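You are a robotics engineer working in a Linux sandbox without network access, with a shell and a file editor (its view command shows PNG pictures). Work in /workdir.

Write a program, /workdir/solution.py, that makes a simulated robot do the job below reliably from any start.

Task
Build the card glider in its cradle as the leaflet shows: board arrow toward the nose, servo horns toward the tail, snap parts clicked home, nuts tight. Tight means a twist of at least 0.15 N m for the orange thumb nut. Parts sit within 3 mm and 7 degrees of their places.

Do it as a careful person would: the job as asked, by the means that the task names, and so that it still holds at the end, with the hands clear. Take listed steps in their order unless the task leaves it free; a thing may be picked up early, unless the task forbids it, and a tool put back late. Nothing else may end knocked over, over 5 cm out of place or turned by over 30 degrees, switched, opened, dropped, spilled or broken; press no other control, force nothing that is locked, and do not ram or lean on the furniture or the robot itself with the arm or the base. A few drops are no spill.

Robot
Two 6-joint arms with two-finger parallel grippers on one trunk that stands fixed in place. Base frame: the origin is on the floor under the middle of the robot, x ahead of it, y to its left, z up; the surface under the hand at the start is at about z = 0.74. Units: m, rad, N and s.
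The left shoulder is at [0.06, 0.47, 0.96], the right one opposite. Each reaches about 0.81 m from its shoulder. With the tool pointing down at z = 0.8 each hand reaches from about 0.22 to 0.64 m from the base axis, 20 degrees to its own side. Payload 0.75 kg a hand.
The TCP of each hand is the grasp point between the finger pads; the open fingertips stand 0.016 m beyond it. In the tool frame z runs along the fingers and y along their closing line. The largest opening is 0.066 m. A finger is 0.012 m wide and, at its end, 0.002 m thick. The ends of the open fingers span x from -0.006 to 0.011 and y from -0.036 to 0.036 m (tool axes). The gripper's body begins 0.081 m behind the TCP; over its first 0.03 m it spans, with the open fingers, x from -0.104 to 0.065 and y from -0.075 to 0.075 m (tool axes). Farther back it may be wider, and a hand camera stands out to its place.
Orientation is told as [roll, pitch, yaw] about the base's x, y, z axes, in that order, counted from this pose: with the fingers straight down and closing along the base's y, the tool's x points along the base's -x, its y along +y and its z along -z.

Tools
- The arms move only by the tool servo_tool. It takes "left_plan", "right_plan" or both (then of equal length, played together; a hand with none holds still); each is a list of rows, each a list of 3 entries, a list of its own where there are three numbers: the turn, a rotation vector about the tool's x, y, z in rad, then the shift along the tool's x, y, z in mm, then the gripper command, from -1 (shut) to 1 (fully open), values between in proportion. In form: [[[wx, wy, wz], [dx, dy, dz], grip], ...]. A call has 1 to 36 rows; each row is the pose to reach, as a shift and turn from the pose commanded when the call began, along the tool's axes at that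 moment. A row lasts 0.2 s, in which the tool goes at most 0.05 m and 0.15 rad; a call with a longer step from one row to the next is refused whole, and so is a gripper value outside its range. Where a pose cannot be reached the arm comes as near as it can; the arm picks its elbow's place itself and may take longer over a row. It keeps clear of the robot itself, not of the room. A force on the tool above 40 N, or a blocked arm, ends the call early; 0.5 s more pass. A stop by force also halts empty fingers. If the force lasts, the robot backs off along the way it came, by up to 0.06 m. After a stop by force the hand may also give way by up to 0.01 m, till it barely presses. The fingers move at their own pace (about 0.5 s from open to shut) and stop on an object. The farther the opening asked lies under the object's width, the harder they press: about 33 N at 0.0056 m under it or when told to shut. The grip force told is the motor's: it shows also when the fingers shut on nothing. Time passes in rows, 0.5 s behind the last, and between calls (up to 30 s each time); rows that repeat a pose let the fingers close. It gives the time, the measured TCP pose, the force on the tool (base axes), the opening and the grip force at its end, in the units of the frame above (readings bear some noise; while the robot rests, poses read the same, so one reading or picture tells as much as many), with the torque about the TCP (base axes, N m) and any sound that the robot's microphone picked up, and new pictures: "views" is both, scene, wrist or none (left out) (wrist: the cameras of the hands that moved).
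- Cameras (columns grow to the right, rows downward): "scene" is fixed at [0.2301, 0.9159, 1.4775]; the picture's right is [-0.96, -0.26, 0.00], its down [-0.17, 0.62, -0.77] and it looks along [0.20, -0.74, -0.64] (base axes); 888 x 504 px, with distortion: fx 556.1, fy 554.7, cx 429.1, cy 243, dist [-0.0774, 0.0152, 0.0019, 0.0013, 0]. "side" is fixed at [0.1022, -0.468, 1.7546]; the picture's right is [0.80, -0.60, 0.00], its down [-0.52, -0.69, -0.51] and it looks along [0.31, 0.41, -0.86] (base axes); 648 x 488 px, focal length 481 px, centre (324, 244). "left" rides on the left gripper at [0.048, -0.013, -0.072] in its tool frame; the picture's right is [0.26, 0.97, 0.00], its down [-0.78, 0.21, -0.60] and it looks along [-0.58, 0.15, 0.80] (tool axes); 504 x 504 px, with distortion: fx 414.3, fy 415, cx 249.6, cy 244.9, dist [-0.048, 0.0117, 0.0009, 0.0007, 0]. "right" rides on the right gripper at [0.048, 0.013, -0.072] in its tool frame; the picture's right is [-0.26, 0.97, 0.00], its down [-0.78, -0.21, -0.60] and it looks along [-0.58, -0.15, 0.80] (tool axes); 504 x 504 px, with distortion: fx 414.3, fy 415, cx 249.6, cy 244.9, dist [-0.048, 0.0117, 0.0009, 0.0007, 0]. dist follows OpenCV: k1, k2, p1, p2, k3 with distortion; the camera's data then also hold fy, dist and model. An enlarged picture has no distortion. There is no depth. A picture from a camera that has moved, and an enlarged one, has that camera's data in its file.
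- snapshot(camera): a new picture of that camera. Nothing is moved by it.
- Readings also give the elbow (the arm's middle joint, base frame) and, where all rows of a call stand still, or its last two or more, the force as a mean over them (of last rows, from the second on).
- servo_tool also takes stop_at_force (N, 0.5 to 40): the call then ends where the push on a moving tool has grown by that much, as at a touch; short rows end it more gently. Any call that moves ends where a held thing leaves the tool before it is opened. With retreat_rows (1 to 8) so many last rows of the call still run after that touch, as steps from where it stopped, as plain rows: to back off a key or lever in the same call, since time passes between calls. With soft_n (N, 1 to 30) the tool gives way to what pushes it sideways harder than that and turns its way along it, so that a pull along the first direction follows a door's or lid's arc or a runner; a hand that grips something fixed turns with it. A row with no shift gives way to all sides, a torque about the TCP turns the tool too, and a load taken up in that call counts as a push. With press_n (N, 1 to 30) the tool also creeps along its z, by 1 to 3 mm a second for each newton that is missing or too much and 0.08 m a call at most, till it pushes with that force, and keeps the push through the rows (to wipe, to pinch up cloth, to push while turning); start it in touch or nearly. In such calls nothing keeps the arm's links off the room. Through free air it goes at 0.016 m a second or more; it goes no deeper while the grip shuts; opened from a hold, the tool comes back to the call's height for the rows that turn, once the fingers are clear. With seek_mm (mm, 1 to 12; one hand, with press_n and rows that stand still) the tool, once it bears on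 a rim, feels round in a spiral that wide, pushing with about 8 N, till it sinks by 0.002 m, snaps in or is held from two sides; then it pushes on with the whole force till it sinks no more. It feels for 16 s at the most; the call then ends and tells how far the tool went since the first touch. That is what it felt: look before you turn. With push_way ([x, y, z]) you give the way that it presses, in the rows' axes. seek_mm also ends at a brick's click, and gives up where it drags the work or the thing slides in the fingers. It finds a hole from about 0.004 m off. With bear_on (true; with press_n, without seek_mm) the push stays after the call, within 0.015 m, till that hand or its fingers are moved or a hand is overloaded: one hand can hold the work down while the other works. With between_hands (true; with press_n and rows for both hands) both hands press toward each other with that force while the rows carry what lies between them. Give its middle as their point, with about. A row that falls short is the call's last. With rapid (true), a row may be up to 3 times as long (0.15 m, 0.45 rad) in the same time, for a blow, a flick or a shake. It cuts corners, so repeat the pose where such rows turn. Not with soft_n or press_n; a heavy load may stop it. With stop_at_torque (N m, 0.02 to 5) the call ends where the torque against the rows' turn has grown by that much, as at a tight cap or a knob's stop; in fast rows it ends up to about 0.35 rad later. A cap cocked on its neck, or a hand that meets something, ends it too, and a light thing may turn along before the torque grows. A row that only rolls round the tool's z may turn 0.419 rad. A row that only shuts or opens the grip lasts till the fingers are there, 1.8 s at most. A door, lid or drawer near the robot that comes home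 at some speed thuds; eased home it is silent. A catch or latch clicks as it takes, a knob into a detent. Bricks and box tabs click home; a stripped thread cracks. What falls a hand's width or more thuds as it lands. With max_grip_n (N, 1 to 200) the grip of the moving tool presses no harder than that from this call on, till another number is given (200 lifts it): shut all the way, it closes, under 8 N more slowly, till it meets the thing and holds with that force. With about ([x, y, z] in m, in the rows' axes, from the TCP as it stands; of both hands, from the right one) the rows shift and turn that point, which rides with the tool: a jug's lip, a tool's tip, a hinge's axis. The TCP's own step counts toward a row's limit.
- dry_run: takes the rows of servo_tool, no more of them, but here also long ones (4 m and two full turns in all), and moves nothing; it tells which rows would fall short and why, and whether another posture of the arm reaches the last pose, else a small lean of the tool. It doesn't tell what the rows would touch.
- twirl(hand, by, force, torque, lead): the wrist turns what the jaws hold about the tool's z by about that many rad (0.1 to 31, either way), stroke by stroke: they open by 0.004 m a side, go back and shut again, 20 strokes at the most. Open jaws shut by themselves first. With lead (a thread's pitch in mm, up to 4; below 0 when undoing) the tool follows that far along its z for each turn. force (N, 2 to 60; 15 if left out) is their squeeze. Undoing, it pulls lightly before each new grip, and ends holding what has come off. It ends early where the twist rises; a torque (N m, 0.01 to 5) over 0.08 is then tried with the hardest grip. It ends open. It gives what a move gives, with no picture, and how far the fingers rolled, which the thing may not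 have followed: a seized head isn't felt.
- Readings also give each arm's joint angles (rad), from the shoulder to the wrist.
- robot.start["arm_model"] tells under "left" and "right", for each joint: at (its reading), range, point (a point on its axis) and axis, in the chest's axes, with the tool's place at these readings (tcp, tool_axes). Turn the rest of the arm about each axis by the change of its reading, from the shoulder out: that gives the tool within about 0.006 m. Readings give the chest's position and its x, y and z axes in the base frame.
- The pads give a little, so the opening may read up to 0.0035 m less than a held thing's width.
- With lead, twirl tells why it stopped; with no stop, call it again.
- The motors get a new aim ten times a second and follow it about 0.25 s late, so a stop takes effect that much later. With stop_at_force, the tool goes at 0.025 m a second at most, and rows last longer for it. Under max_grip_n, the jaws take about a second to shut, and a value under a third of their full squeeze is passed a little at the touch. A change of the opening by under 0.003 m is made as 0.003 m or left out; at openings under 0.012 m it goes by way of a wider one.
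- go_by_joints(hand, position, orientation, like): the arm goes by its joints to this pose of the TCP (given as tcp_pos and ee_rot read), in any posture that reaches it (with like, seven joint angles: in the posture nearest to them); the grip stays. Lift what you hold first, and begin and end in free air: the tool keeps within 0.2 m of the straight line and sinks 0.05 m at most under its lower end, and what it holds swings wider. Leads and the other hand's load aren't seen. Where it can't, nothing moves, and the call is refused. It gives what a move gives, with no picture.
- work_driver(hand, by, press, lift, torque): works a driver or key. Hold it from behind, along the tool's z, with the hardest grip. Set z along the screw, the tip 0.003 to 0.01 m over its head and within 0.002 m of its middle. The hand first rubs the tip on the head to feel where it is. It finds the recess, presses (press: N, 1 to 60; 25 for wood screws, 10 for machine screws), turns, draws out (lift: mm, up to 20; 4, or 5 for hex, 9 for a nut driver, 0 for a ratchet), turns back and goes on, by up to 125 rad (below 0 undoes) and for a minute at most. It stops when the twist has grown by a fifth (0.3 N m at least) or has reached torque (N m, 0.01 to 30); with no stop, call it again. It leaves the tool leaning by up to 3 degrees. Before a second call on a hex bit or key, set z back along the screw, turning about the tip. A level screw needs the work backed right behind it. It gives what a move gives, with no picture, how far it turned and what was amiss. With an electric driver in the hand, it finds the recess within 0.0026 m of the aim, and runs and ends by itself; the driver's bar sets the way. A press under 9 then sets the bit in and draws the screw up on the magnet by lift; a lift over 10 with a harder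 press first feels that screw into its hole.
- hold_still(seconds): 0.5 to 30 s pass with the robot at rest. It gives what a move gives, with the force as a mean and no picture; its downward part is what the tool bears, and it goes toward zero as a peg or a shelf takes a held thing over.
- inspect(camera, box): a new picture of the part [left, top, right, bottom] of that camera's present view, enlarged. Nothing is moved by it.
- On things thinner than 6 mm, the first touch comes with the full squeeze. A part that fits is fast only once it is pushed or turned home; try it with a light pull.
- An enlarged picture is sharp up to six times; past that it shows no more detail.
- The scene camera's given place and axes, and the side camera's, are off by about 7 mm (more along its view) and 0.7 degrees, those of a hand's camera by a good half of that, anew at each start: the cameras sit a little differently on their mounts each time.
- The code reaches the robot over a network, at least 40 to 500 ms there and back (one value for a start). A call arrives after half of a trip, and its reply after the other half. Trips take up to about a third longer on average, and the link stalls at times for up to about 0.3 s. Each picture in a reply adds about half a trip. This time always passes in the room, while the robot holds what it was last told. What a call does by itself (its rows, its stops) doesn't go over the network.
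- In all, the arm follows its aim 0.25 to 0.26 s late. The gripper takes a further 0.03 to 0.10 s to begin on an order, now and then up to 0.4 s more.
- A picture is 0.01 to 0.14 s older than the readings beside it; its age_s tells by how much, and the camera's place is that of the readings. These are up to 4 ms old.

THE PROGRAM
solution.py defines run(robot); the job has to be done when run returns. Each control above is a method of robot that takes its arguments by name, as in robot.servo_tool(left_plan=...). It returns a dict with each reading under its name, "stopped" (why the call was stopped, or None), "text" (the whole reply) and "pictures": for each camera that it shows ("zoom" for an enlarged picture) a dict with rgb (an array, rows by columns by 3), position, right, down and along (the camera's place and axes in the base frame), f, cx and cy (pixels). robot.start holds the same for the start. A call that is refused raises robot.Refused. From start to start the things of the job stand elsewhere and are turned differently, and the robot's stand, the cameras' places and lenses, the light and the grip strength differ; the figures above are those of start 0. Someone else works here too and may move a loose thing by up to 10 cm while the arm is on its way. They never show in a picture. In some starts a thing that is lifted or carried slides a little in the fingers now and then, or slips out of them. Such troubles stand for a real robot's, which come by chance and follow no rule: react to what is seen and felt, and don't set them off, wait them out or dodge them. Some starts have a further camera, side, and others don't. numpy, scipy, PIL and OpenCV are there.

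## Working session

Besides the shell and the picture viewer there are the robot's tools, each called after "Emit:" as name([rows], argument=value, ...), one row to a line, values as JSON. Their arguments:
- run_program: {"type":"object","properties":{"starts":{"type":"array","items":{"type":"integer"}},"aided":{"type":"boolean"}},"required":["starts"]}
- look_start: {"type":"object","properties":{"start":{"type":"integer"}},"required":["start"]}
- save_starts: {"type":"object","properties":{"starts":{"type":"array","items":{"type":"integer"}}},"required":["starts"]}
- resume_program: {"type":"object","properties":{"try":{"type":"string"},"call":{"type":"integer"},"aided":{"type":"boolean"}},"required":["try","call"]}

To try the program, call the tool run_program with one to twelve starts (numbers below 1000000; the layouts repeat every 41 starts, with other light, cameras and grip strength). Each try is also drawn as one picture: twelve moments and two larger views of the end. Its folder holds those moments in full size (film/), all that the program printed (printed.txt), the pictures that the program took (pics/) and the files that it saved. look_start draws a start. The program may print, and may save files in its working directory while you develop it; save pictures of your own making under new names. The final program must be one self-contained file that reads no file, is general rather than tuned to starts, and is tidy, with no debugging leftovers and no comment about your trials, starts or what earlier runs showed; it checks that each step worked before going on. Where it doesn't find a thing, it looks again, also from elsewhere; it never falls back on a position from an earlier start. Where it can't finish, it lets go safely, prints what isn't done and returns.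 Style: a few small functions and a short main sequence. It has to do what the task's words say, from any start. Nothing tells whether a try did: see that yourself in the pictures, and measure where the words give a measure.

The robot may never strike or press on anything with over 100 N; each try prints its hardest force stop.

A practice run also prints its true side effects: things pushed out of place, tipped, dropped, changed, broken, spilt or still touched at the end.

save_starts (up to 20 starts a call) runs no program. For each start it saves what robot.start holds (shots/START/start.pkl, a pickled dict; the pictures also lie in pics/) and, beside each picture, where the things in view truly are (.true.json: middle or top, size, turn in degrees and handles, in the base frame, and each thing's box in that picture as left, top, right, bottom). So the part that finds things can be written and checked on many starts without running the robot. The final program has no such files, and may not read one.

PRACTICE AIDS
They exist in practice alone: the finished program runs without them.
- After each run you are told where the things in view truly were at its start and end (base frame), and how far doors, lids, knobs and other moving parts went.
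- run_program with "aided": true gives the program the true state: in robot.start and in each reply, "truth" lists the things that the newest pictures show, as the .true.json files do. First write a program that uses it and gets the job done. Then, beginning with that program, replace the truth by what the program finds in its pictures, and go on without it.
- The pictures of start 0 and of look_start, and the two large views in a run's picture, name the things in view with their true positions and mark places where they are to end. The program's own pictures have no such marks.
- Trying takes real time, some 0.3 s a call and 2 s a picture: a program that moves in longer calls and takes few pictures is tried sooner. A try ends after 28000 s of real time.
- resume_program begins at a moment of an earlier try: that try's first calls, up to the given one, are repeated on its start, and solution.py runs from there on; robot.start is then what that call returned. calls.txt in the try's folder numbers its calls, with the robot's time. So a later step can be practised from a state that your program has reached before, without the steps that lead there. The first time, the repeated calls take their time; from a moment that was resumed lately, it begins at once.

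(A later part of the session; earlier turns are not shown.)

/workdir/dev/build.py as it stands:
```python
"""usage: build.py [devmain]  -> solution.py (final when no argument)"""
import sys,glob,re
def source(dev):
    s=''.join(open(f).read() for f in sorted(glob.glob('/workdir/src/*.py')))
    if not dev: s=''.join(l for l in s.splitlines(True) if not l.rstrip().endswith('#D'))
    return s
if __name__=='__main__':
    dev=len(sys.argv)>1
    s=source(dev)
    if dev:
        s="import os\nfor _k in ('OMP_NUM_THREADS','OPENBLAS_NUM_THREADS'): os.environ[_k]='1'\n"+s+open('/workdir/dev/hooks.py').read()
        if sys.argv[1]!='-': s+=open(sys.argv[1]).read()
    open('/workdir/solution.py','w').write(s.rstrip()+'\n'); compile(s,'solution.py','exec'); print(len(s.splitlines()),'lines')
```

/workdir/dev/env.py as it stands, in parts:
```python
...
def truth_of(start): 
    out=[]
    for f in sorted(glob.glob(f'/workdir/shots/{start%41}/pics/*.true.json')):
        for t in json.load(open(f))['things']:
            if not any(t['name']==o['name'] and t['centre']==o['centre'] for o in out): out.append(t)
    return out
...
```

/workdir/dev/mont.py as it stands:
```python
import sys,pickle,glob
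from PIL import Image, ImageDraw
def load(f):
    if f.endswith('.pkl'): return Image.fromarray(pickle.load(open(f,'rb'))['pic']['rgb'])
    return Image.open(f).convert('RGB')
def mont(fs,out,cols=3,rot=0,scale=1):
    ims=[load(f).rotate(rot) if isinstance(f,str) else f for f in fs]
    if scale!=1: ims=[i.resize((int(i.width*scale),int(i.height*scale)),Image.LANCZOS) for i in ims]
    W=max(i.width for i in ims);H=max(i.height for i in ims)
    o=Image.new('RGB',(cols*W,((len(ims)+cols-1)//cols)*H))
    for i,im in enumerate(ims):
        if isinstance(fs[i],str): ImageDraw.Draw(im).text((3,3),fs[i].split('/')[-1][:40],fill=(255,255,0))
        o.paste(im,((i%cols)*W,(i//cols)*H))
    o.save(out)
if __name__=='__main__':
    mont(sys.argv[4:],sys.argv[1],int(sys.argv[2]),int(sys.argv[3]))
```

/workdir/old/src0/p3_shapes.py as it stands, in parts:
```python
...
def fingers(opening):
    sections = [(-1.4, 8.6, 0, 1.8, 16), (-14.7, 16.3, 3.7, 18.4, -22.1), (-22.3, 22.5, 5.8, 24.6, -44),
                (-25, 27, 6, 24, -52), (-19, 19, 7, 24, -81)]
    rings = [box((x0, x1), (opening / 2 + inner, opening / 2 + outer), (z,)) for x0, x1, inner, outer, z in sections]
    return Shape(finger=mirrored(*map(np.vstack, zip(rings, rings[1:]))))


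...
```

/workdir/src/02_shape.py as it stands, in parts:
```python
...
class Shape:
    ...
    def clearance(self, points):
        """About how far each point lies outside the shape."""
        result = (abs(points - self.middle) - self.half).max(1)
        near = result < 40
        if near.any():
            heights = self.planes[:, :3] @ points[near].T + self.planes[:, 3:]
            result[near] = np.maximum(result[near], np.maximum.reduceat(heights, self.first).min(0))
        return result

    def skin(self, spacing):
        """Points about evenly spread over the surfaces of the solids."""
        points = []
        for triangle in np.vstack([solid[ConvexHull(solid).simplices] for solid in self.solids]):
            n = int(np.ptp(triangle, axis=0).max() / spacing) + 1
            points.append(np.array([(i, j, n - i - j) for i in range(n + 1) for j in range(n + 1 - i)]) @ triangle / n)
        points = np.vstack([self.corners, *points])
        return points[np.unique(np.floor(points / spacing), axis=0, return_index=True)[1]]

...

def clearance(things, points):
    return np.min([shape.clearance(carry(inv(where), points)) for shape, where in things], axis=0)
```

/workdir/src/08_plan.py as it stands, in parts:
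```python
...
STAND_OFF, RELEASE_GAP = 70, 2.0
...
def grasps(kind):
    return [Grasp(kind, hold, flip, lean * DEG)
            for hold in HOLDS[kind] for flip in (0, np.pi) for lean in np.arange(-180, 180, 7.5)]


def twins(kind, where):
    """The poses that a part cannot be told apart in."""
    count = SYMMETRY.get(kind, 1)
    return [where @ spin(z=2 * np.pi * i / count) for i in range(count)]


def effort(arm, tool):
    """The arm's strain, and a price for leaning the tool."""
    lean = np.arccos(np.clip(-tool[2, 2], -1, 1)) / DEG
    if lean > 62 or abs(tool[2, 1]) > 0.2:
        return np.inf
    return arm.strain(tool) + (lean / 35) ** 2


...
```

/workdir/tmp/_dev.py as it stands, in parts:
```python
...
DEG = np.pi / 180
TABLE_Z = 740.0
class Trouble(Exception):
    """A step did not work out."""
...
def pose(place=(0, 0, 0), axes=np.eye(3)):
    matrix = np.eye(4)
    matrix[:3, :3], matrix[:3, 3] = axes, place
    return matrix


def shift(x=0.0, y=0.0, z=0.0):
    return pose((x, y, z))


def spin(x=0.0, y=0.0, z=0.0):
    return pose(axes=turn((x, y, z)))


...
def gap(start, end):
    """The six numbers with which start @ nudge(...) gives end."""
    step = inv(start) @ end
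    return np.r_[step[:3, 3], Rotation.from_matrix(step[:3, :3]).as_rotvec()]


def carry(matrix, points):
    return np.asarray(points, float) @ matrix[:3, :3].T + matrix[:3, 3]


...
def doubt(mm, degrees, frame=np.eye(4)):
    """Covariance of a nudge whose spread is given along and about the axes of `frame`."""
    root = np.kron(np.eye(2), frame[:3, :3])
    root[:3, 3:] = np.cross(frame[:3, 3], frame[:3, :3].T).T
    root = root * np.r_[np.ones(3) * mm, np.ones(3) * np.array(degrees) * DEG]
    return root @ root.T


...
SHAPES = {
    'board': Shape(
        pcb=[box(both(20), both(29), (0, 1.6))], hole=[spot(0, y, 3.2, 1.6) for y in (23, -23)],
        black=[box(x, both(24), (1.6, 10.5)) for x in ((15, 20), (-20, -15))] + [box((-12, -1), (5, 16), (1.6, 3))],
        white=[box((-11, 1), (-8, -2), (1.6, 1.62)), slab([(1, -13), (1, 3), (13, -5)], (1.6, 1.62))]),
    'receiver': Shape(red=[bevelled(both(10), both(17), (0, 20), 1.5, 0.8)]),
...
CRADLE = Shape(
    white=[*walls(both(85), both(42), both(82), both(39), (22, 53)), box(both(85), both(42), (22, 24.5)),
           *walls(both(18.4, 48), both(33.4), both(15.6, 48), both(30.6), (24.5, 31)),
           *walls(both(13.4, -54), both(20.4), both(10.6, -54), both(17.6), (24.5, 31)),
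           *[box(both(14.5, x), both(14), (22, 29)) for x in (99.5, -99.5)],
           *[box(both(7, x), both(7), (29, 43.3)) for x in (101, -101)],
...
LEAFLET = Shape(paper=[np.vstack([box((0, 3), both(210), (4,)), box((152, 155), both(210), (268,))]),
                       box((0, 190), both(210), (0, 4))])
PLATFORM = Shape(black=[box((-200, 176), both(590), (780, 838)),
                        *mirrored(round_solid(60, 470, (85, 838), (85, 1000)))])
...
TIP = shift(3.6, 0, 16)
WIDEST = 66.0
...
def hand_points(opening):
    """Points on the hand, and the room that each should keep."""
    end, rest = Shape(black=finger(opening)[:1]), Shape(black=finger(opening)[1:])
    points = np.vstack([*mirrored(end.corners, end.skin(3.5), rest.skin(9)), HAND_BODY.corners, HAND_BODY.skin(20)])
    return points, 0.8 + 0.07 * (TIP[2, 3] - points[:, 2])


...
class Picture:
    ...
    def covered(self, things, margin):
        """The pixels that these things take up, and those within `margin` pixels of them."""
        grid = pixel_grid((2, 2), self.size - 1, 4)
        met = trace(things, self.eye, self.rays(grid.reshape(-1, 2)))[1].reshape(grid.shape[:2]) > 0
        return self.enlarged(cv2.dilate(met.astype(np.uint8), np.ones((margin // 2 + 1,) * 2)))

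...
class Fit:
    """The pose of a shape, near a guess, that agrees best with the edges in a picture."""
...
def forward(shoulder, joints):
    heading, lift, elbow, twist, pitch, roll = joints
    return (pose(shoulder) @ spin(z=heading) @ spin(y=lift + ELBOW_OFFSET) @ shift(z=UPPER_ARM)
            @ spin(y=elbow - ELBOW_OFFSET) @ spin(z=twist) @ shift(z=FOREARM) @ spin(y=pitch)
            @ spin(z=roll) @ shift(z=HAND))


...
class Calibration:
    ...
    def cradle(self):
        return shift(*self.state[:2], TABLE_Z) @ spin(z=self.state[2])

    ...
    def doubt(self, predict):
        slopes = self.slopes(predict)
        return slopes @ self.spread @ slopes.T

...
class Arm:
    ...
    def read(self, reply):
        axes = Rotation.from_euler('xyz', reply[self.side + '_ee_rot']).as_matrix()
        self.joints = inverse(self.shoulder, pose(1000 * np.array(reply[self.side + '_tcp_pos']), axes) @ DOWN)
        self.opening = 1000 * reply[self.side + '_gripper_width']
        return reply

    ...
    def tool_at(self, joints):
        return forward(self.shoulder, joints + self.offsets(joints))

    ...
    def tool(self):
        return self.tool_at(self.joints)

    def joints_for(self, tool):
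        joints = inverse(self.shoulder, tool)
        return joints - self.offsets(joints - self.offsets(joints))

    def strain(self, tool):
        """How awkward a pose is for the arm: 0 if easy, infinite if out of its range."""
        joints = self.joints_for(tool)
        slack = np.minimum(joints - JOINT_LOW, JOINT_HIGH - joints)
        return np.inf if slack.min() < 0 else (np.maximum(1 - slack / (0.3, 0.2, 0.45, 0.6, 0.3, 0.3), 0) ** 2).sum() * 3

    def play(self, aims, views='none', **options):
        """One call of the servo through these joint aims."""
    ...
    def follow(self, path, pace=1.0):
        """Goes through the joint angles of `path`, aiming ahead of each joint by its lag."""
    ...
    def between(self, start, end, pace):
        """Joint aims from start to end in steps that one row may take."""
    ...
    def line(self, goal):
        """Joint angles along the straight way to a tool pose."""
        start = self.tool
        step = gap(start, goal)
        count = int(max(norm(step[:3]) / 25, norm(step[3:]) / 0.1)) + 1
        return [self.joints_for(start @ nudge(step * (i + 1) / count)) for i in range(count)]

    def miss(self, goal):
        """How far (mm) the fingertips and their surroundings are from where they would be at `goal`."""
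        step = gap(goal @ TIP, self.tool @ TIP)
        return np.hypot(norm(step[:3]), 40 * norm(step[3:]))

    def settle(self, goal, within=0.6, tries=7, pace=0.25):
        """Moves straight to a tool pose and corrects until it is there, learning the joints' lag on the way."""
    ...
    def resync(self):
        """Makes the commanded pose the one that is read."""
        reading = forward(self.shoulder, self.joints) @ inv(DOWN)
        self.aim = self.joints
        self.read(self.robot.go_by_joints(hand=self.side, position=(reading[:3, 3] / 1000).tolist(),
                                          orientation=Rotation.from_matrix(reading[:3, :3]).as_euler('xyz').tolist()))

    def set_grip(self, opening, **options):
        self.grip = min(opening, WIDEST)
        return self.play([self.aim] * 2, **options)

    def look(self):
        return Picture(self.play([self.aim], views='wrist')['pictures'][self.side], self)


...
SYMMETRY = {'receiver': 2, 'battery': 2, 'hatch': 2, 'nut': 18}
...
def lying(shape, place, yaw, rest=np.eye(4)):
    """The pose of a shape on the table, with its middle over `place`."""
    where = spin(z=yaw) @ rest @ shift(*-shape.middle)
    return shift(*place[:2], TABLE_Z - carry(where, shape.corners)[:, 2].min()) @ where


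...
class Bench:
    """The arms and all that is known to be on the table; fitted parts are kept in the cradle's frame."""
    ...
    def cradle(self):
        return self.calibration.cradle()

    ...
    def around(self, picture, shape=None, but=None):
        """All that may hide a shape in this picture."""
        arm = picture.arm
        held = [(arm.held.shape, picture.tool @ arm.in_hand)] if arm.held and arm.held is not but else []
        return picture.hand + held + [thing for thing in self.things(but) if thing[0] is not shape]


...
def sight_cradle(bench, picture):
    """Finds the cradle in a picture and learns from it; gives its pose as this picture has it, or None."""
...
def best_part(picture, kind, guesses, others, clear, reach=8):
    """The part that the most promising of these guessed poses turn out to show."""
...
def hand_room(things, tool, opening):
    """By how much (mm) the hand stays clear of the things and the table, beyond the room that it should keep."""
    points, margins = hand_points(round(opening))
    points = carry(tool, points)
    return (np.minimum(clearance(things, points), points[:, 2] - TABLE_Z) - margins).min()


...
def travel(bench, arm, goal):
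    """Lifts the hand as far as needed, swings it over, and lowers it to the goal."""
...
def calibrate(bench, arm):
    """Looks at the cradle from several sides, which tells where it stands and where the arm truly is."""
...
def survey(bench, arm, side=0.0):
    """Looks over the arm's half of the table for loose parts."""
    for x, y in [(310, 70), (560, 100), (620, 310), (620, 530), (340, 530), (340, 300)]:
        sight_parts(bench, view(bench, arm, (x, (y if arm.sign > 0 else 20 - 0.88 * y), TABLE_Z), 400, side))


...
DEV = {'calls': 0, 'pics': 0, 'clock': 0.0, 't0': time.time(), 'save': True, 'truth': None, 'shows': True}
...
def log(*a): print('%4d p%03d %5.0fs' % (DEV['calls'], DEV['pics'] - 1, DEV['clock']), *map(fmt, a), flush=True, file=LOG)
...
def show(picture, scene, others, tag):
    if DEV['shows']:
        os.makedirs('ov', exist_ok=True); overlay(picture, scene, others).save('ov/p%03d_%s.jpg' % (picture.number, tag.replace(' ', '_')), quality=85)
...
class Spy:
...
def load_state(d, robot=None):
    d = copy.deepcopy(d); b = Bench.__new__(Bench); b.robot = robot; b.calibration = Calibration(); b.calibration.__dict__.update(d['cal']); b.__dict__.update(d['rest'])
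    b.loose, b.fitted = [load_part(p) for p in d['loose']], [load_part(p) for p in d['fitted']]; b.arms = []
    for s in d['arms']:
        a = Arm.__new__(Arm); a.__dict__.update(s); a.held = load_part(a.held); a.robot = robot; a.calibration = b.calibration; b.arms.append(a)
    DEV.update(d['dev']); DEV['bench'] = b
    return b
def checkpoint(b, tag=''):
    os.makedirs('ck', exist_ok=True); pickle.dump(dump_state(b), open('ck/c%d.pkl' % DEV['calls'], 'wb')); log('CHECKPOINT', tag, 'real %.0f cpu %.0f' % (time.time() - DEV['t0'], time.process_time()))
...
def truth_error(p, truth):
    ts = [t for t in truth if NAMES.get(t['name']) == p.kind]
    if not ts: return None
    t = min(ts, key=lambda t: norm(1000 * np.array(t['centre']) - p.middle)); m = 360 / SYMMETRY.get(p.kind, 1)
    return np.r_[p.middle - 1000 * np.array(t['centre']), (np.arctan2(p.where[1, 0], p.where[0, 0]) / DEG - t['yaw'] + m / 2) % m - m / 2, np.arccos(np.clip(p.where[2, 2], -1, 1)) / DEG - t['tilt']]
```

```bash
cd /workdir; python - <<'E'
p='/workdir/src/08_plan.py'; s=open(p).read()
a=s.index("def effort(arm, tool)")
s=s[:a]+'''class Station:
    """A hand on a part at the place where it takes it up (`taking`) or lets it go."""

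    def __init__(self, things, arm, grasp, where, taking):
        self.things, self.arm, self.grasp, self.where, self.taking = things, arm, grasp, where, taking
        self.tool, self.opening = where @ grasp.tool, min(grasp.width + 2 * RELEASE_GAP, WIDEST)
        self.above = self.tool @ shift(z=-STAND_OFF) if taking else shift(z=45) @ self.tool
        lean = np.arccos(np.clip(-self.tool[2, 2], -1, 1)) / DEG
        self.effort = np.inf if lean > 62 or abs(self.tool[2, 1]) > 0.2 else arm.strain(self.tool) + (lean / 35) ** 2

    def room(self, opening):
        return min(hand_room(self.things, pose(share * (self.above - self.tool)[:3, 3]) @ self.tool, opening)
                   for share in (0, 0.2, 0.5))

    @cached_property
    def cost(self):
        """The effort, and a price for a tight squeeze; also settles how wide the fingers come down."""
        if self.effort == np.inf or self.arm.strain(self.above) == np.inf:
            return np.inf
        room = -np.inf if self.taking else self.room(self.opening) + 0.5
        for side in (7, 4.5, 2.7) if self.taking else ():
            opening = min(self.grasp.width + 2 * side, WIDEST)
            if room < min(side - 2.5, 1):
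                room, self.opening = max((room, self.opening), (min(self.room(opening), side - 2.5), opening))
        return self.effort + 1.5 * max(1 - room, 0) ** 2 if room > -1.5 else np.inf


def stations(things, arms, grasps, poses, taking):
    every = (Station(things, arm, grasp, where, taking) for arm, grasp, where in itertools.product(arms, grasps, poses)
             if (where @ grasp.tool)[2, 2] < -0.45)
    return sorted((station for station in every if station.effort < np.inf), key=lambda station: station.effort)


def cheapest(chains):
    """The chain of stations that costs least, or None if none will do."""
    best, least = None, np.inf
    for chain in sorted(chains, key=lambda chain: sum(station.effort for station in chain)):
        if sum(station.effort for station in chain) > least:
            break
        if all(station.cost < least for station in chain) and sum(station.cost for station in chain) < least:
            best, least = chain, sum(station.cost for station in chain)
    return best


def free_spots(things, part):
    """Upright poses on free table, the nearest first."""
    places = itertools.product(range(240, 660, 40), range(-440, 560, 40))
    for place in sorted(places, key=lambda place: norm(part.middle[:2] - place)):
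        if clearance(things, np.array([(*place, TABLE_Z + 5)]))[0] > 30:
            for yaw in range(0, 360 // SYMMETRY.get(part.kind, 1), 30):
                where = lying(part.shape, place, yaw * DEG)
                points = carry(where, part.shape.points)
                if points[:, 0].min() > 215 and clearance(things, points).min() > 20:
                    yield where


def plan(bench, part, seats):
    """The stations by which a part gets to one of the seats: two, or four if it has to be set down on the way."""
    things, every = bench.things(but=part), grasps(part.kind)
    starts = stations(things, bench.arms, every, twins(part.kind, part.where), True)
    ends = stations(things, bench.arms, [grasp for grasp in every if grasp.fits], seats, False)
    direct = cheapest((a, b) for a in starts for b in ends if a.arm is b.arm and a.grasp is b.grasp)
    if direct and sum(station.cost for station in direct) < 8:
        return direct
    starts, ends = ([*itertools.islice((station for station in group if station.cost < 6), 8)] for group in (starts, ends))
    chains = [direct] if direct else []
    for where in free_spots(things, part) if starts and ends else ():
        firsts = [(a, Station(things, a.arm, a.grasp, where, False)) for a in starts]
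        seconds = [(Station(things, b.arm, b.grasp, where, True), b) for b in ends]
        chains += [a + b for a in firsts for b in seconds if a[1].effort + b[0].effort < 4]
        if len(chains) > 600:
            break
    return cheapest(chains)


'''
open(p,'w').write(s)
p='/workdir/src/02_shape.py'; s=open(p).read()
a=s.index("        result = (abs(points - self.middle)"); b=s.index("    def skin(")
s=s[:a]+'''        result = (abs(points - self.middle) - self.half).max(1)
        near = np.flatnonzero(result < 40)
        if len(near):
            heights = self.planes[:, :3] @ points[near].T + self.planes[:, 3:]
            nearest = np.min([heights[start:end].max(0) for start, end in zip(self.first, self.last)], axis=0)
            result[near] = np.maximum(result[near], nearest)
        return result

'''+s[b:]
a=s.index("def clearance(things, points)")
s=s[:a]+'''def clearance(things, points):
    """About how far each point lies from the nearest of these things, up to 100 mm."""
    result, middle, radius = np.full(len(points), 100.0), points.mean(0), norm(np.ptp(points, axis=0))
    for shape, where in things:
        if norm(carry(where, shape.middle) - middle) < shape.radius + radius / 2 + 60:
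            result = np.minimum(result, shape.clearance((points - where[:3, 3]) @ where[:3, :3]))
    return result


'''
s=s.replace("points.mean(0), norm(np.ptp","(points.min(0) + points.max(0)) / 2, norm(np.ptp")
open(p,'w').write(s)
E
cat > tmp/t5.py <<'E'
from env import *
os.chdir('/workdir/tmp'); DEV['shows']=False
print(len(hand_points(30)[0]))
SEATS=[('board',(-4,0,33)),('receiver',(-54,0,25)),('battery',(48,0,25)),('boom',(-170.5,0,29)),('servo',(-45,57,32.2)),('servo',(-45,-57,32.2)),('servo',(-181,0,32)),('servo',(-137,0,32)),('tailplane',(-230,0,51)),('fin',(-230,0,61)),('left wing',(18,58,43)),('right wing',(18,-58,43)),('nut',(33,58,53)),('nut',(33,-58,53)),('hatch',(0,0,48)),('nose',(115,0,29))]
for st in map(int,sys.argv[1:]):
    b=load_state(pickle.load(open(glob.glob(f'/workdir/runs/010_start{st}/ck/*')[0],'rb')))
    b.loose=[p for p in b.loose if abs(truth_error(p,truth_of(st))[:2]).max()<25]
    for kind,at in SEATS:
        t=time.time(); seats=twins(kind,b.cradle@shift(*at)); ms=[(plan(b,p,seats),p) for p in b.loose if p.kind==kind]
        if not ms: print(kind,'missing'); continue
        m,p=min(ms,key=lambda e:sum(s.cost for s in e[0])+len(e[0]) if e[0] else 1e9)
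        print(st,kind,'%.1fs'%(time.time()-t),*['| %s w%d o%d c%.1f lean %.0f el %.2f'%(s.arm.side[0],s.grasp.width,s.opening,s.cost,np.arccos(-s.tool[2,2])/DEG*np.sign(s.tool[2,0]),s.arm.joints_for(s.tool)[2]) for s in m or ()])
        b.loose.remove(p); p.where=shift(*at); b.fitted.append(p)
E
timeout 300 dev/py -u tmp/t5.py 0 3 4
```

```text
1028
0 board 0.5s | l w40 o49 c0.2 lean 15 el 1.53 | l w40 o44 c0.2 lean 15 el 1.23
0 receiver 0.6s | l w34 o48 c0.0 lean -1 el 1.28 | l w34 o38 c0.0 lean -0 el 1.17
0 battery 0.2s | r w30 o44 c1.5 lean -30 el 0.97 | r w30 o34 c1.6 lean -30 el 0.91
0 boom 4.8s
0 servo 3.2s | l w13 o27 c0.2 lean 15 el 1.22 | l w13 o17 c0.2 lean 15 el 1.07
0 servo 2.9s | l w13 o27 c0.1 lean 0 el 2.16 | l w13 o17 c0.0 lean -0 el 1.38
0 servo 3.0s
0 servo 2.4s
0 tailplane 0.3s | l w22 o36 c0.5 lean 15 el 2.35 | l w22 o26 c0.2 lean 15 el 1.59
0 fin 10.7s | l w44 o58 c6.1 lean -52 el 1.16 | l w44 o48 c6.4 lean 45 el 0.76
0 left wing 8.7s | r w60 o66 c0.2 lean 15 el 1.10 | r w60 o64 c0.2 lean 15 el 1.60 | l w60 o66 c0.7 lean 23 el 1.50 | l w60 o64 c0.8 lean 23 el 0.94
0 right wing 0.3s | r w60 o66 c1.2 lean 30 el 1.59 | r w60 o64 c1.2 lean 30 el 0.94
0 nut 2.1s | r w24 o38 c1.1 lean 37 el 2.24 | r w24 o28 c1.3 lean 38 el 1.02
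0 nut 1.1s | r w24 o38 c0.2 lean 14 el 2.08 | r w24 o28 c0.3 lean 15 el 1.03
0 hatch 0.4s | l w12 o26 c1.2 lean 29 el 1.00 | l w12 o16 c0.7 lean 30 el 1.42
0 nose 0.2s | r w56 o66 c1.0 lean 23 el 0.97 | r w56 o60 c0.4 lean 23 el 1.21
3 board 0.1s | l w40 o54 c0.0 lean 7 el 1.45 | l w40 o44 c0.0 lean 8 el 1.09
3 receiver 0.3s | l w20 o34 c0.1 lean 8 el 1.04 | l w20 o24 c0.0 lean 8 el 1.33
3 battery 0.3s | r w30 o44 c0.4 lean 23 el 1.24 | r w30 o34 c1.9 lean 23 el 0.83
3 boom 5.7s
3 servo 0.5s | l w13 o27 c0.2 lean 15 el 1.94 | l w13 o17 c0.2 lean 15 el 1.06
3 servo 0.4s | l w13 o27 c0.0 lean -0 el 2.16 | l w13 o17 c0.0 lean -0 el 1.37
3 servo 0.3s | l w13 o27 c0.0 lean 7 el 2.17 | l w13 o17 c0.0 lean 8 el 1.52
3 servo 0.2s | l w13 o27 c0.7 lean 23 el 0.97 | l w13 o17 c0.4 lean 23 el 1.71
3 tailplane 0.1s | l w22 o36 c0.1 lean 7 el 2.23 | l w22 o26 c0.0 lean 8 el 1.65
3 fin 9.8s
3 left wing 5.8s | r w28 o42 c1.0 lean 30 el 1.05 | r w28 o32 c0.7 lean 30 el 1.47 | l w60 o66 c0.4 lean 23 el 1.18 | l w60 o64 c0.9 lean 23 el 0.93
3 right wing 0.2s | r w60 o66 c0.8 lean 22 el 1.71 | r w60 o64 c1.4 lean 23 el 0.86
3 nut 0.8s | r w24 o38 c0.7 lean 30 el 1.35 | r w24 o28 c1.6 lean 30 el 0.87
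nut missing
3 hatch 0.3s | l w44 o58 c0.4 lean 21 el 1.10 | l w44 o48 c0.4 lean 23 el 1.30
3 nose 0.1s | r w56 o66 c2.1 lean 8 el 2.31 | r w56 o60 c0.5 lean 8 el 0.93
4 board 5.4s | l w40 o54 c0.5 lean -14 el 0.99 | l w40 o44 c0.2 lean -15 el 1.66 | r w40 o54 c0.8 lean -23 el 1.00 | r w40 o44 c0.4 lean -23 el 1.11
4 receiver 0.5s | r w20 o34 c0.7 lean -30 el 1.52 | r w20 o24 c1.9 lean -30 el 0.88
4 battery 0.4s | r w30 o44 c0.2 lean 15 el 2.36 | r w30 o34 c0.2 lean 15 el 1.30
4 boom 5.6s
4 servo 5.7s | l w13 o27 c1.2 lean 38 el 1.82 | l w13 o17 c1.6 lean 37 el 0.95
4 servo 2.9s | l w13 o27 c0.0 lean 8 el 1.72 | l w13 o17 c0.1 lean 8 el 1.03
4 servo 0.3s | l w13 o27 c0.0 lean -1 el 1.41 | l w13 o17 c0.0 lean -0 el 1.26
4 servo 2.6s | l w13 o27 c1.7 lean 30 el 0.93 | l w13 o17 c0.7 lean 30 el 1.36 | l w13 o27 c0.0 lean -0 el 1.17 | l w13 o17 c0.0 lean -0 el 1.09
4 tailplane 0.1s | l w22 o36 c0.1 lean 7 el 2.31 | l w22 o26 c0.0 lean 8 el 1.35
4 fin 10.1s
4 left wing 1.3s | r w28 o42 c0.3 lean -15 el 1.03 | r w28 o32 c0.2 lean -15 el 1.21 | r w60 o66 c0.4 lean 23 el 1.43 | r w60 o64 c0.6 lean 23 el 0.98
4 right wing 0.1s | r w60 o66 c0.0 lean 0 el 2.11 | r w60 o64 c0.0 lean -0 el 1.15
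4 nut 5.3s | r w24 o38 c0.2 lean -14 el 2.15 | r w24 o28 c0.5 lean -15 el 0.96
4 nut 6.5s | r w24 o38 c0.1 lean -8 el 1.78 | r w24 o28 c0.0 lean -8 el 1.11
4 hatch 0.2s | l w12 o26 c0.7 lean 30 el 1.30 | l w12 o16 c1.1 lean 30 el 0.95
4 nose 0.1s | r w56 o66 c0.0 lean -0 el 1.14 | r w56 o60 c0.0 lean -0 el 1.26
```

```bash
cd /workdir; cat > tmp/t6.py <<'E'
from env import *
st=int(sys.argv[1]); kind=sys.argv[2]
b=load_state(pickle.load(open(glob.glob(f'/workdir/runs/010_start{st}/ck/*')[0],'rb')))
b.loose=[p for p in b.loose if abs(truth_error(p,truth_of(st))[:2]).max()<25]
def nm(sh): return {id(CRADLE):'cradle',id(LEAFLET):'leaflet',id(PLATFORM):'platform',**{id(v):k for k,v in SHAPES.items()}}[id(sh)]
for p in b.loose:
  if p.kind==kind and (kind!='servo' or p.middle[0]>500 and p.middle[1]<200):
    th=b.things(p); print(kind,p.middle)
    for s in stations(th,b.arms,grasps(kind),[p.where],True)[:9]:
        o=s.grasp.width+6; pts,mg=hand_points(o); w=carry(s.tool,pts); c=[(clearance([t],w)-mg) for t in th]; i=np.argmin([x.min() for x in c])
        print(' ',s.arm.side,s.grasp.width,'lean %.0f'%(np.arccos(-s.tool[2,2])/DEG*np.sign(s.tool[2,0])),'eff %.1f cost %.1f'%(s.effort,s.cost),s.arm.joints_for(s.tool).tolist().__class__(np.round(s.arm.joints_for(s.tool),2).tolist()),s.arm.strain(s.above),nm(th[i][0]),round(c[i].min(),1),pts[c[i].argmin()],'table',round((w[:,2]-740-mg).min(),1),pts[(w[:,2]-mg).argmin()])
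E
timeout 100 dev/py -u tmp/t6.py 0 boom; timeout 100 dev/py -u tmp/t6.py 0 servo;  timeout 100 dev/py -u tmp/t6.py 3 fin
```

```text
boom [408.53 333.24 753.61]
  left 32 lean 8 eff 0.1 cost 0.1 [-0.56, 0.38, 2.16, 0.18, 0.65, 0.92] 0.0 servo 25.0 [-19.26 -41.12 -35.24] table 11.8 [ -1.4 -20.8  16. ]
  left 32 lean -8 eff 0.1 cost 0.1 [-0.54, 0.38, 2.18, 0.18, 0.64, -2.2] 0.0 cradle 24.9 [ -4.11 -29.85  -4.78] table 11.8 [ 8.6 20.8 16. ]
  left 32 lean -15 eff 0.2 cost 0.2 [-0.61, 0.42, 2.12, 0.31, 0.76, -2.37] 0.0 cradle 25.1 [ -1.29 -29.85  -4.78] table 11.2 [ 8.6 20.8 16. ]
  left 32 lean 15 eff 0.2 cost 0.2 [-0.63, 0.43, 2.11, 0.31, 0.76, 0.76] 0.0 servo 19.1 [-19.26 -41.12 -35.24] table 11.2 [ -1.4 -20.8  16. ]
  left 32 lean 0 eff 0.3 cost 0.3 [-0.48, 0.35, 2.21, -0.0, 0.56, 1.14] 0.0 cradle 24.9 [ 7.16 29.85 -4.78] table 12.5 [ -1.4 -20.8  16. ]
  left 32 lean -0 eff 0.3 cost 0.3 [-0.46, 0.35, 2.23, -0.0, 0.55, -1.98] 0.0 cradle 24.8 [ -4.11 -29.85  -4.78] table 12.5 [ 8.6 20.8 16. ]
  left 32 lean -23 eff 0.4 cost 0.4 [-0.67, 0.47, 2.06, 0.4, 0.88, -2.48] 0.0 servo 17.8 [ 68.  26. -60.] table 10.6 [ 8.6 20.8 16. ]
  left 32 lean 23 eff 0.4 cost 0.4 [-0.69, 0.49, 2.04, 0.4, 0.88, 0.65] 0.0 servo 14.0 [-19.26 -41.12 -35.24] table 10.6 [ -1.4 -20.8  16. ]
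  left 32 lean 30 eff 0.8 cost 0.8 [-0.74, 0.55, 1.98, 0.46, 1.0, 0.57] 0.0 servo 9.6 [-19.26 -41.12 -35.24] table 10.0 [ -1.4 -20.8  16. ]
servo [566.18  10.17 756.85]
  left 38 lean 37 eff 2.5 cost inf [-0.66, 1.04, 0.98, -0.5, 0.54, -2.35] 0.6404131211259293 cradle -8.5 [-106.    16.  -113.5] table 12.4 [-1.4 23.8 16. ]
  left 38 lean -37 eff 2.7 cost inf [-0.66, 1.06, 0.94, -0.47, 0.56, 0.76] 0.47014003406177834 cradle -8.6 [ 68.     8.67 -70.67] table 12.4 [  8.6 -23.8  16. ]
  right 13 lean 38 eff 3.7 cost inf [0.85, 1.1, 0.87, -0.46, 0.58, -2.61] 0.5173860144615552 cradle -5.8 [-13.49 -25.05 -18.64] table 19.0 [-1.4 11.3 16. ]
  left 38 lean -45 eff 4.1 cost inf [-0.64, 1.02, 1.09, -0.83, 0.4, 1.11] 2.37847350975493 cradle -8.8 [ 68.    -8.67 -92.  ] table 12.4 [  8.6 -23.8  16. ]
  left 38 lean 45 eff 4.3 cost inf [-0.64, 1.01, 1.12, -0.87, 0.38, -1.97] 2.556793686398485 cradle -10.9 [-106.   32.  -98.] table 11.1 [-106.   32.  -98.]
  left 38 lean 30 eff 4.3 cost inf [-0.67, 1.12, 0.78, -0.29, 0.76, -2.55] 0.013945029643063322 cradle -7.8 [-13.49  32.21 -18.64] table 12.4 [-1.4 23.8 16. ]
  right 13 lean -38 eff 4.5 cost inf [0.85, 1.11, 0.81, -0.44, 0.61, 0.51] 0.339455121638609 cradle -3.3 [ 48.     8.67 -60.  ] table 19.0 [  8.6 -11.3  16. ]
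  right 13 lean -45 eff 4.8 cost inf [0.86, 1.06, 1.0, -0.73, 0.4, 0.8] 2.8451920001345776 cradle -7.5 [ 68.  26. -92.] table 19.0 [  8.6 -11.3  16. ]
  right 13 lean 45 eff 4.9 cost inf [0.86, 1.05, 1.03, -0.78, 0.38, -2.29] inf cradle -7.6 [-71.6 -32.  -98. ] table 17.0 [-106.   32.  -98.]
servo [557.6   84.95 757.24]
  left 13 lean 30 eff 1.0 cost inf [-0.52, 0.99, 1.02, -0.56, 0.85, -1.91] 0.0 cradle -5.5 [-14.7  27.9 -22.1] table 19.4 [ -1.4 -11.3  16. ]
  left 13 lean -30 eff 1.1 cost inf [-0.53, 1.0, 0.99, -0.55, 0.86, 1.2] 0.0 cradle -4.8 [ 16.3 -27.9 -22.1] table 19.4 [ 8.6 11.3 16. ]
  left 38 lean 30 eff 1.1 cost inf [-0.8, 1.01, 1.0, 0.53, 0.87, 1.92] 0.0 cradle -6.0 [-14.7  25.7 -22.1] table 12.8 [ -1.4 -23.8  16. ]
  left 13 lean 38 eff 1.2 cost inf [-0.49, 0.96, 1.13, -0.79, 0.76, -1.69] 0.0 cradle -5.1 [-14.7  27.9 -22.1] table 19.4 [ -1.4 -11.3  16. ]
  left 13 lean -38 eff 1.2 cost inf [-0.5, 0.97, 1.1, -0.78, 0.77, 1.42] 0.0 cradle -5.3 [ 16.3 -27.9 -22.1] table 19.4 [ 8.6 11.3 16. ]
  left 38 lean 37 eff 1.2 cost inf [-0.84, 0.99, 1.1, 0.75, 0.79, 1.71] 0.0 cradle -10.5 [-106.    0.  -98.] table 12.8 [ -1.4 -23.8  16. ]
  left 38 lean -37 eff 1.3 cost inf [-0.83, 0.99, 1.07, 0.73, 0.8, -1.41] 0.0 cradle -6.0 [ 16.3 -25.7 -22.1] table 12.8 [ 8.6 23.8 16. ]
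  left 38 lean -30 eff 1.3 cost inf [-0.79, 1.02, 0.97, 0.52, 0.88, -1.2] 0.0 cradle -5.6 [ 22.5 -46.6 -44. ] table 12.8 [ 8.6 23.8 16. ]
  left 13 lean -45 eff 1.7 cost inf [-0.46, 0.96, 1.19, -1.02, 0.74, 1.66] 0.0 cradle -5.4 [ 16.3 -27.9 -22.1] table 19.4 [ 8.6 11.3 16. ]
fin [261.63 389.44 745.39]
  left 44 lean 15 eff 0.2 cost 0.2 [-0.17, 0.32, 2.35, -0.25, 0.7, -0.35] 0.0 servo 23.9 [-22.3 -30.8 -44. ] table 6.9 [ -1.4 -26.8  16. ]
  left 44 lean 7 eff 0.4 cost 0.4 [-0.23, 0.25, 2.44, -0.18, 0.55, -0.46] 0.0 servo 30.4 [-22.3 -30.8 -44. ] table 7.5 [ -1.4 -26.8  16. ]
  left 44 lean 22 eff 0.4 cost 0.4 [-0.13, 0.39, 2.26, -0.29, 0.84, -0.28] 0.0 servo 18.1 [-22.3 -30.8 -44. ] table 6.3 [ -1.4 -26.8  16. ]
  left 44 lean -7 eff 0.5 cost 0.5 [-0.24, 0.24, 2.46, -0.18, 0.54, 2.67] 0.0 platform 27.2 [-88.8 -19.2 -98. ] table 7.5 [ 8.6 26.8 16. ]
  left 44 lean 30 eff 0.7 cost 0.7 [-0.09, 0.47, 2.17, -0.32, 0.99, -0.23] 0.0 servo 12.0 [-22.3 -30.8 -44. ] table 5.8 [ -1.4 -26.8  16. ]
  left 44 lean -15 eff 0.8 cost 0.8 [-0.19, 0.3, 2.38, -0.26, 0.69, 2.79] 0.31663827931734045 servo 25.3 [ 68.  26. -60.] table 6.9 [ 8.6 26.8 16. ]
  left 44 lean 37 eff 1.1 cost 1.1 [-0.06, 0.55, 2.08, -0.33, 1.12, -0.2] 0.0 servo 5.9 [-25. -31. -52.] table 5.3 [ -1.4 -26.8  16. ]
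  left 44 lean 45 eff 1.6 cost 10.6 [-0.04, 0.64, 1.99, -0.35, 1.26, -0.18] 0.0 boom -1.4 [-106.   32. -129.] table 4.3 [-106.  -32.  -98.]
  left 44 lean -22 eff 1.8 cost 1.8 [-0.14, 0.37, 2.29, -0.3, 0.84, 2.86] 0.9439927983067968 servo 14.4 [ 68.  26. -60.] table 6.3 [ 8.6 26.8 16. ]
```

```bash
cd /workdir; python - <<'E'
p='/workdir/src/08_plan.py'; s=open(p).read()
s=s.replace("""    starts, ends = ([*itertools.islice((station for station in group if station.cost < 6), 8)] for group in (starts, ends))
""","""    starts = [station for station in starts if station.grasp.tool[2, 2] < -0.55]
    starts, ends = ([*itertools.islice((station for station in group if station.cost < 15), 8)] for group in (starts, ends))
""")
s=s.replace("if a[1].effort + b[0].effort < 4]","if a[1].effort + b[0].effort < 5]")
open(p,'w').write(s)
E
cat > src/09_work.py <<'E'
# ---------------------------------------------------------------- taking and fitting parts

# The leaflet's order: what goes where in the frame of the fuselage or of the boom, and from how high it meets its seat.
STEPS = [
    ('board', 'fuselage', (-4, 0, 33), 7.3), ('receiver', 'fuselage', (-54, 0, 24.5), 6.5),
    ('battery', 'fuselage', (48, 0, 24.5), 6.5), ('boom', 'fuselage', (-170.5, 0, 29), 14.3),
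    ('servo', 'fuselage', (-45, 57, 32.2), 19), ('servo', 'fuselage', (-45, -57, 32.2), 19),
    ('servo', 'boom', (33.5, 0, 3), 19), ('servo', 'boom', (-10.5, 0, 3), 19),
    ('tailplane', 'boom', (-59.5, 0, 22), 22), ('fin', 'boom', (-59.5, 0, 32), 12),
    ('left wing', 'fuselage', (18, 58, 43), 22.3), ('right wing', 'fuselage', (18, -58, 43), 22.3),
    ('nut', 'fuselage', (33, 58, 53), 12.3), ('nut', 'fuselage', (33, -58, 53), 12.3),
    ('hatch', 'fuselage', (0, 0, 48), 5), ('nose', 'fuselage', (115, 0, 29), 14.3)]


def sight_again(bench, picture, part, reach):
    """Finds a loose part near where it was last seen; tells whether it is there."""
    others = bench.around(picture, but=part)
    clear = picture.clear & ~picture.covered(others[1:], 2)
    guesses = [part.where @ spin(z=yaw * DEG) for yaw in ((0, 7, -7) if reach > 5 else (0,))]
    found = best_part(picture, part.kind, guesses, others, clear, reach)
    log('again', part.kind, found.score, gap(part.where, found.where))  #D
    show(picture, [(part.shape, found.where)], others, part.kind)  #D
    if found.score > 0.5:
        part.where = found.where
    return found.score > 0.5


def sight_held(bench, picture, spread=doubt((1.5, 0.7, 1.5), (1, 3, 1), TIP)):
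    """Measures how the held part sits in the fingers."""
    arm, others = picture.arm, bench.around(picture, but=picture.arm.held)
    frame = np.kron(np.eye(2), arm.in_hand[:3, :3].T)
    frame[:3, 3:] = -frame[:3, :3] @ np.cross(arm.in_hand[:3, 3], np.eye(3)).T
    fit = Fit(picture, arm.held.shape, picture.tool @ arm.in_hand, frame @ spread @ frame.T, others, (24, 10, 5))
    log('held', arm.held.kind, fit.score, fit.count, gap(inv(arm.in_hand) @ TIP, inv(fit.where) @ picture.tool @ TIP))  #D
    show(picture, [(arm.held.shape, fit.where)], others, 'held')  #D
    arm.in_hand = inv(picture.tool) @ fit.where
    return fit.score


def take(bench, part, station):
    """Picks a part up from the table."""
    arm, grasp = station.arm, station.grasp
    twin = inv(part.where) @ station.where
    arm.set_grip(WIDEST)
    travel(bench, arm, station.above)
    if not sight_again(bench, arm.look(), part, 20):
        raise Trouble(f'the {part.kind} is not where it was')
    arm.grip = station.opening
    arm.settle(part.where @ twin @ grasp.tool @ shift(z=-25), 1.5, 3, 0.5)
    sight_again(bench, arm.look(), part, 4)
    arm.settle(part.where @ twin @ grasp.tool, 1.0, 4)
    log('at grasp', gap(part.where @ twin @ grasp.tool, arm.tool))  #D
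    arm.set_grip(0)
    log('shut', arm.opening, grasp.width)  #D
    arm.held, arm.in_hand = part, inv(grasp.tool)
    bench.loose.remove(part)
    arm.follow(arm.line(shift(z=35) @ arm.tool), 0.4)


def sight_base(bench, picture, base):
    """The pose of the fuselage or the boom as this picture has it."""
    cradle = sight_cradle(bench, picture)
    cradle = bench.cradle if cradle is None else cradle
    if base == 'fuselage':
        return cradle
    boom = next(part for part in bench.fitted if part.kind == 'boom')
    others = bench.around(picture, but=boom)
    fit = Fit(picture, boom.shape, cradle @ boom.where, doubt(1.5, 0.7), others, (20, 8, 4))
    log('boom', fit.score, fit.count, gap(cradle @ boom.where, fit.where))  #D
    show(picture, [(boom.shape, fit.where)], others, 'boom')  #D
    return fit.where


def line_up(bench, arm, base, seat, height):
    """Brings the held part to this height over its seat, by looking at both; gives the tool's pose for the seated part."""
    for looks in range(5):
        picture = arm.look()
        target = sight_base(bench, picture, base) @ seat
        sight_held(bench, picture)
        off = gap(target, picture.tool @ arm.in_hand)
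        log('OFF', off)  #D
        goal = target @ inv(arm.in_hand)
        if looks and arm.miss(shift(z=off[2]) @ goal) < 0.45 and abs(off[2] - height) < 1.5:
            break
        arm.settle(shift(z=height) @ goal, 0.35, 5)
        log('settled', gap(shift(z=height) @ goal @ TIP, arm.tool @ TIP))  #D
    return goal


def let_go(arm, opening):
    arm.set_grip(opening)
    arm.held = None
    arm.follow(arm.line(shift(z=45) @ arm.tool), 0.4)


E
cat > dev/m_a.py <<'E'
def resume(robot, run, call):
    st = robot.start; b = load_state(pickle.load(open(f'/workdir/runs/{run}/ck/c{call}.pkl', 'rb')), Spy(robot)); return b
def state(arm, tag, goal):
    r = DEV['last']; log(tag, gap(goal @ inv(inv(arm.in_hand)), arm.tool @ arm.in_hand), 'F', np.round(r[arm.side + '_force'], 1), 'w %.1f' % arm.opening)
def run(robot):
    b = Bench(robot)
    for arm in b.arms:
        calibrate(b, arm); survey(b, arm)
    for kind, base, at, entry in STEPS[:3]:
        checkpoint(b, kind)
        part = next(p for p in b.loose if p.kind == kind)
        chain = plan(b, part, twins(kind, b.cradle @ shift(*at)))
        if not chain or len(chain) > 2: log('no direct plan'); continue
        arm = chain[0].arm; seat = inv(b.cradle) @ chain[1].where
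        take(b, part, chain[0])
        sight_held(b, arm.look())
        travel(b, arm, shift(z=entry + 18) @ b.cradle @ seat @ inv(arm.in_hand))
        goal = line_up(b, arm, base, seat, entry + 3)
        checkpoint(b, 'lined up'); state(arm, 'before', goal)
        way = (forward(arm.shoulder, arm.aim) @ inv(forward(arm.shoulder, arm.joints)) @ np.eye(4))[:3, :3]
        way = arm.tool[:3, :3].T @ (0, 0, -1)
        arm.play([arm.aim] * 3, press_n=20, seek_mm=3, push_way=way.tolist())
        state(arm, 'pushed', goal)
        pic = arm.look(); t = sight_base(b, pic, base) @ seat; sight_held(b, pic); log('SEATED', gap(t, pic.tool @ arm.in_hand))
        j = arm.joints; arm.set_grip(chain[1].opening); state(arm, 'opened', goal); arm.held = None
        arm.aim = j; arm.play(arm.between(j, arm.joints_for(shift(z=45) @ arm.tool_at(j)), 0.4)); state(arm, 'lifted', goal)
        arm.resync(); state(arm, 'resynced', goal)
        part.where = seat; b.fitted.append(part)
        arm.set_grip(WIDEST); pic = arm.look(); t = sight_base(b, pic, base) @ seat
        f = Fit(pic, part.shape, t, doubt(2, 2), b.around(pic, but=part), (24, 10, 5)); log('FINAL', f.score, gap(t, f.where)); show(pic, [(part.shape, f.where)], b.around(pic, but=part), 'final')
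    checkpoint(b)
E
python dev/build.py dev/m_a.py
```

```text
1282 lines
```

Emit:
run_program(starts=[0,3], aided=true)

```text
start 0: the program crashed; ended at 249 s after 105 calls; force stops 1, the hardest at 40 N; side effects: none; picture: runs/011_start0/film.png
truly, at the start (base frame, m): glider battery middle [0.661, -0.182, 0.751], turned -75.0 degrees; glider receiver middle [0.31, 0.012, 0.75], turned -78.0 degrees; card tailplane middle [0.339, 0.427, 0.745], turned 78.0 degrees; glider servo middle [0.617, 0.332, 0.757], turned 27.0 degrees; glider servo middle [0.568, 0.009, 0.757], turned 29.0 degrees; glider servo middle [0.558, 0.081, 0.757], turned -82.0 degrees; glider servo middle [0.309, 0.245, 0.757], turned -95.0 degrees; left card wing middle [0.601, -0.358, 0.745], turned 123.0 degrees; right card wing middle [0.405, -0.202, 0.745], turned -172.0 degrees; glider control board middle [0.326, 0.106, 0.745], turned 105.0 degrees; glider tail boom middle [0.41, 0.332, 0.754], turned -2.0 degrees; card tail fin middle [0.489, 0.471, 0.746], turned 136.0 degrees; glider nose middle [0.567, -0.117, 0.752], turned -180.0 degrees; clear glider hatch middle [0.694, 0.473, 0.751], turned -42.0 degrees; orange thumb nut middle [0.305, -0.414, 0.749], turned 128.0 degrees; orange thumb nut middle [0.334, -0.345, 0.749], turned 118.0 degrees
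truly, at the end (base frame, m): glider battery middle [0.661, -0.182, 0.751], turned -75.0 degrees; glider receiver middle [0.31, 0.012, 0.75], turned -78.0 degrees; card tailplane middle [0.339, 0.427, 0.745], turned 78.0 degrees; glider servo middle [0.617, 0.332, 0.757], turned 27.0 degrees; glider servo middle [0.568, 0.009, 0.757], turned 29.0 degrees; glider servo middle [0.558, 0.081, 0.757], turned -82.0 degrees; glider servo middle [0.309, 0.245, 0.757], turned -95.0 degrees; left card wing middle [0.601, -0.358, 0.745], turned 123.0 degrees; right card wing middle [0.405, -0.202, 0.745], turned -172.0 degrees; glider control board middle [0.466, 0.049, 0.782], turned -98.0 degrees; glider tail boom middle [0.41, 0.332, 0.754], turned -2.0 degrees; card tail fin middle [0.489, 0.471, 0.746], turned 136.0 degrees; glider nose middle [0.567, -0.117, 0.752], turned -180.0 degrees; clear glider hatch middle [0.694, 0.473, 0.751], turned -42.0 degrees; orange thumb nut middle [0.305, -0.414, 0.749], turned 128.0 degrees; orange thumb nut middle [0.334, -0.345, 0.749], turned 118.0 degrees
Traceback (most recent call last):
  File "solution.py", line 1266, in run
    take(b, part, chain[0])
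    ~~~~^^^^^^^^^^^^^^^^^^^
  File "solution.py", line 1135, in take
    arm.settle(part.where @ twin @ grasp.tool @ shift(z=-25), 1.5, 3, 0.5)
    ~~~~~~~~~~^^^^^^^^^^^^^^^^^^^^^^^^^^^^^^^^^^^^^^^^^^^^^^^^^^^^^^^^^^^^
  File "solution.py", line 686, in settle
    moving, rising = self.follow(self.line(goal), pace)
                     ~~~~~~~~~~~^^^^^^^^^^^^^^^^^^^^^^^
  File "solution.py", line 654, in follow
    raise Trouble(f'the {self.side} arm was stopped on its way')
<run_path>.Trouble: the left arm was stopped on its way

start 3: the program ran to its end; ended at 398 s after 190 calls; force stops 0; side effects: none; picture: runs/011_start3/film.png
truly, at the start (base frame, m): glider battery middle [0.625, -0.277, 0.751], turned 135.0 degrees; glider receiver middle [0.578, 0.198, 0.75], turned -148.0 degrees; card tailplane middle [0.351, 0.562, 0.745], turned 87.0 degrees; glider servo middle [0.34, 0.169, 0.757], turned 27.0 degrees; glider servo middle [0.341, 0.279, 0.757], turned -120.0 degrees; glider servo middle [0.58, 0.141, 0.757], turned 19.0 degrees; glider servo middle [0.366, 0.391, 0.757], turned -67.0 degrees; left card wing middle [0.563, -0.056, 0.745], turned -13.0 degrees; right card wing middle [0.423, -0.201, 0.745], turned -6.0 degrees; glider control board middle [0.549, 0.312, 0.745], turned -152.0 degrees; glider tail boom middle [0.524, 0.444, 0.754], turned 133.0 degrees; card tail fin middle [0.261, 0.382, 0.745], turned -71.0 degrees; glider nose middle [0.364, -0.393, 0.752], turned 158.0 degrees; clear glider hatch middle [0.682, 0.473, 0.751], turned -110.0 degrees; orange thumb nut middle [0.477, -0.342, 0.749], turned 85.0 degrees; orange thumb nut middle [0.547, -0.309, 0.749], turned 143.0 degrees
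truly, at the end (base frame, m): glider battery middle [0.467, 0.012, 0.78], turned 90.0 degrees; glider receiver middle [0.466, 0.114, 0.779], turned -90.0 degrees; card tailplane middle [0.351, 0.562, 0.745], turned 87.0 degrees; glider servo middle [0.34, 0.169, 0.757], turned 27.0 degrees; glider servo middle [0.341, 0.279, 0.757], turned -120.0 degrees; glider servo middle [0.58, 0.141, 0.757], turned 19.0 degrees; glider servo middle [0.366, 0.391, 0.757], turned -67.0 degrees; left card wing middle [0.563, -0.056, 0.745], turned -13.0 degrees; right card wing middle [0.423, -0.201, 0.745], turned -6.0 degrees; glider control board middle [0.462, 0.049, 0.784], turned -87.0 degrees; glider tail boom middle [0.524, 0.444, 0.754], turned 133.0 degrees; card tail fin middle [0.261, 0.382, 0.745], turned -71.0 degrees; glider nose middle [0.364, -0.393, 0.752], turned 158.0 degrees; clear glider hatch middle [0.682, 0.473, 0.751], turned -110.0 degrees; orange thumb nut middle [0.477, -0.342, 0.749], turned 85.0 degrees; orange thumb nut middle [0.547, -0.309, 0.749], turned 143.0 degrees
```

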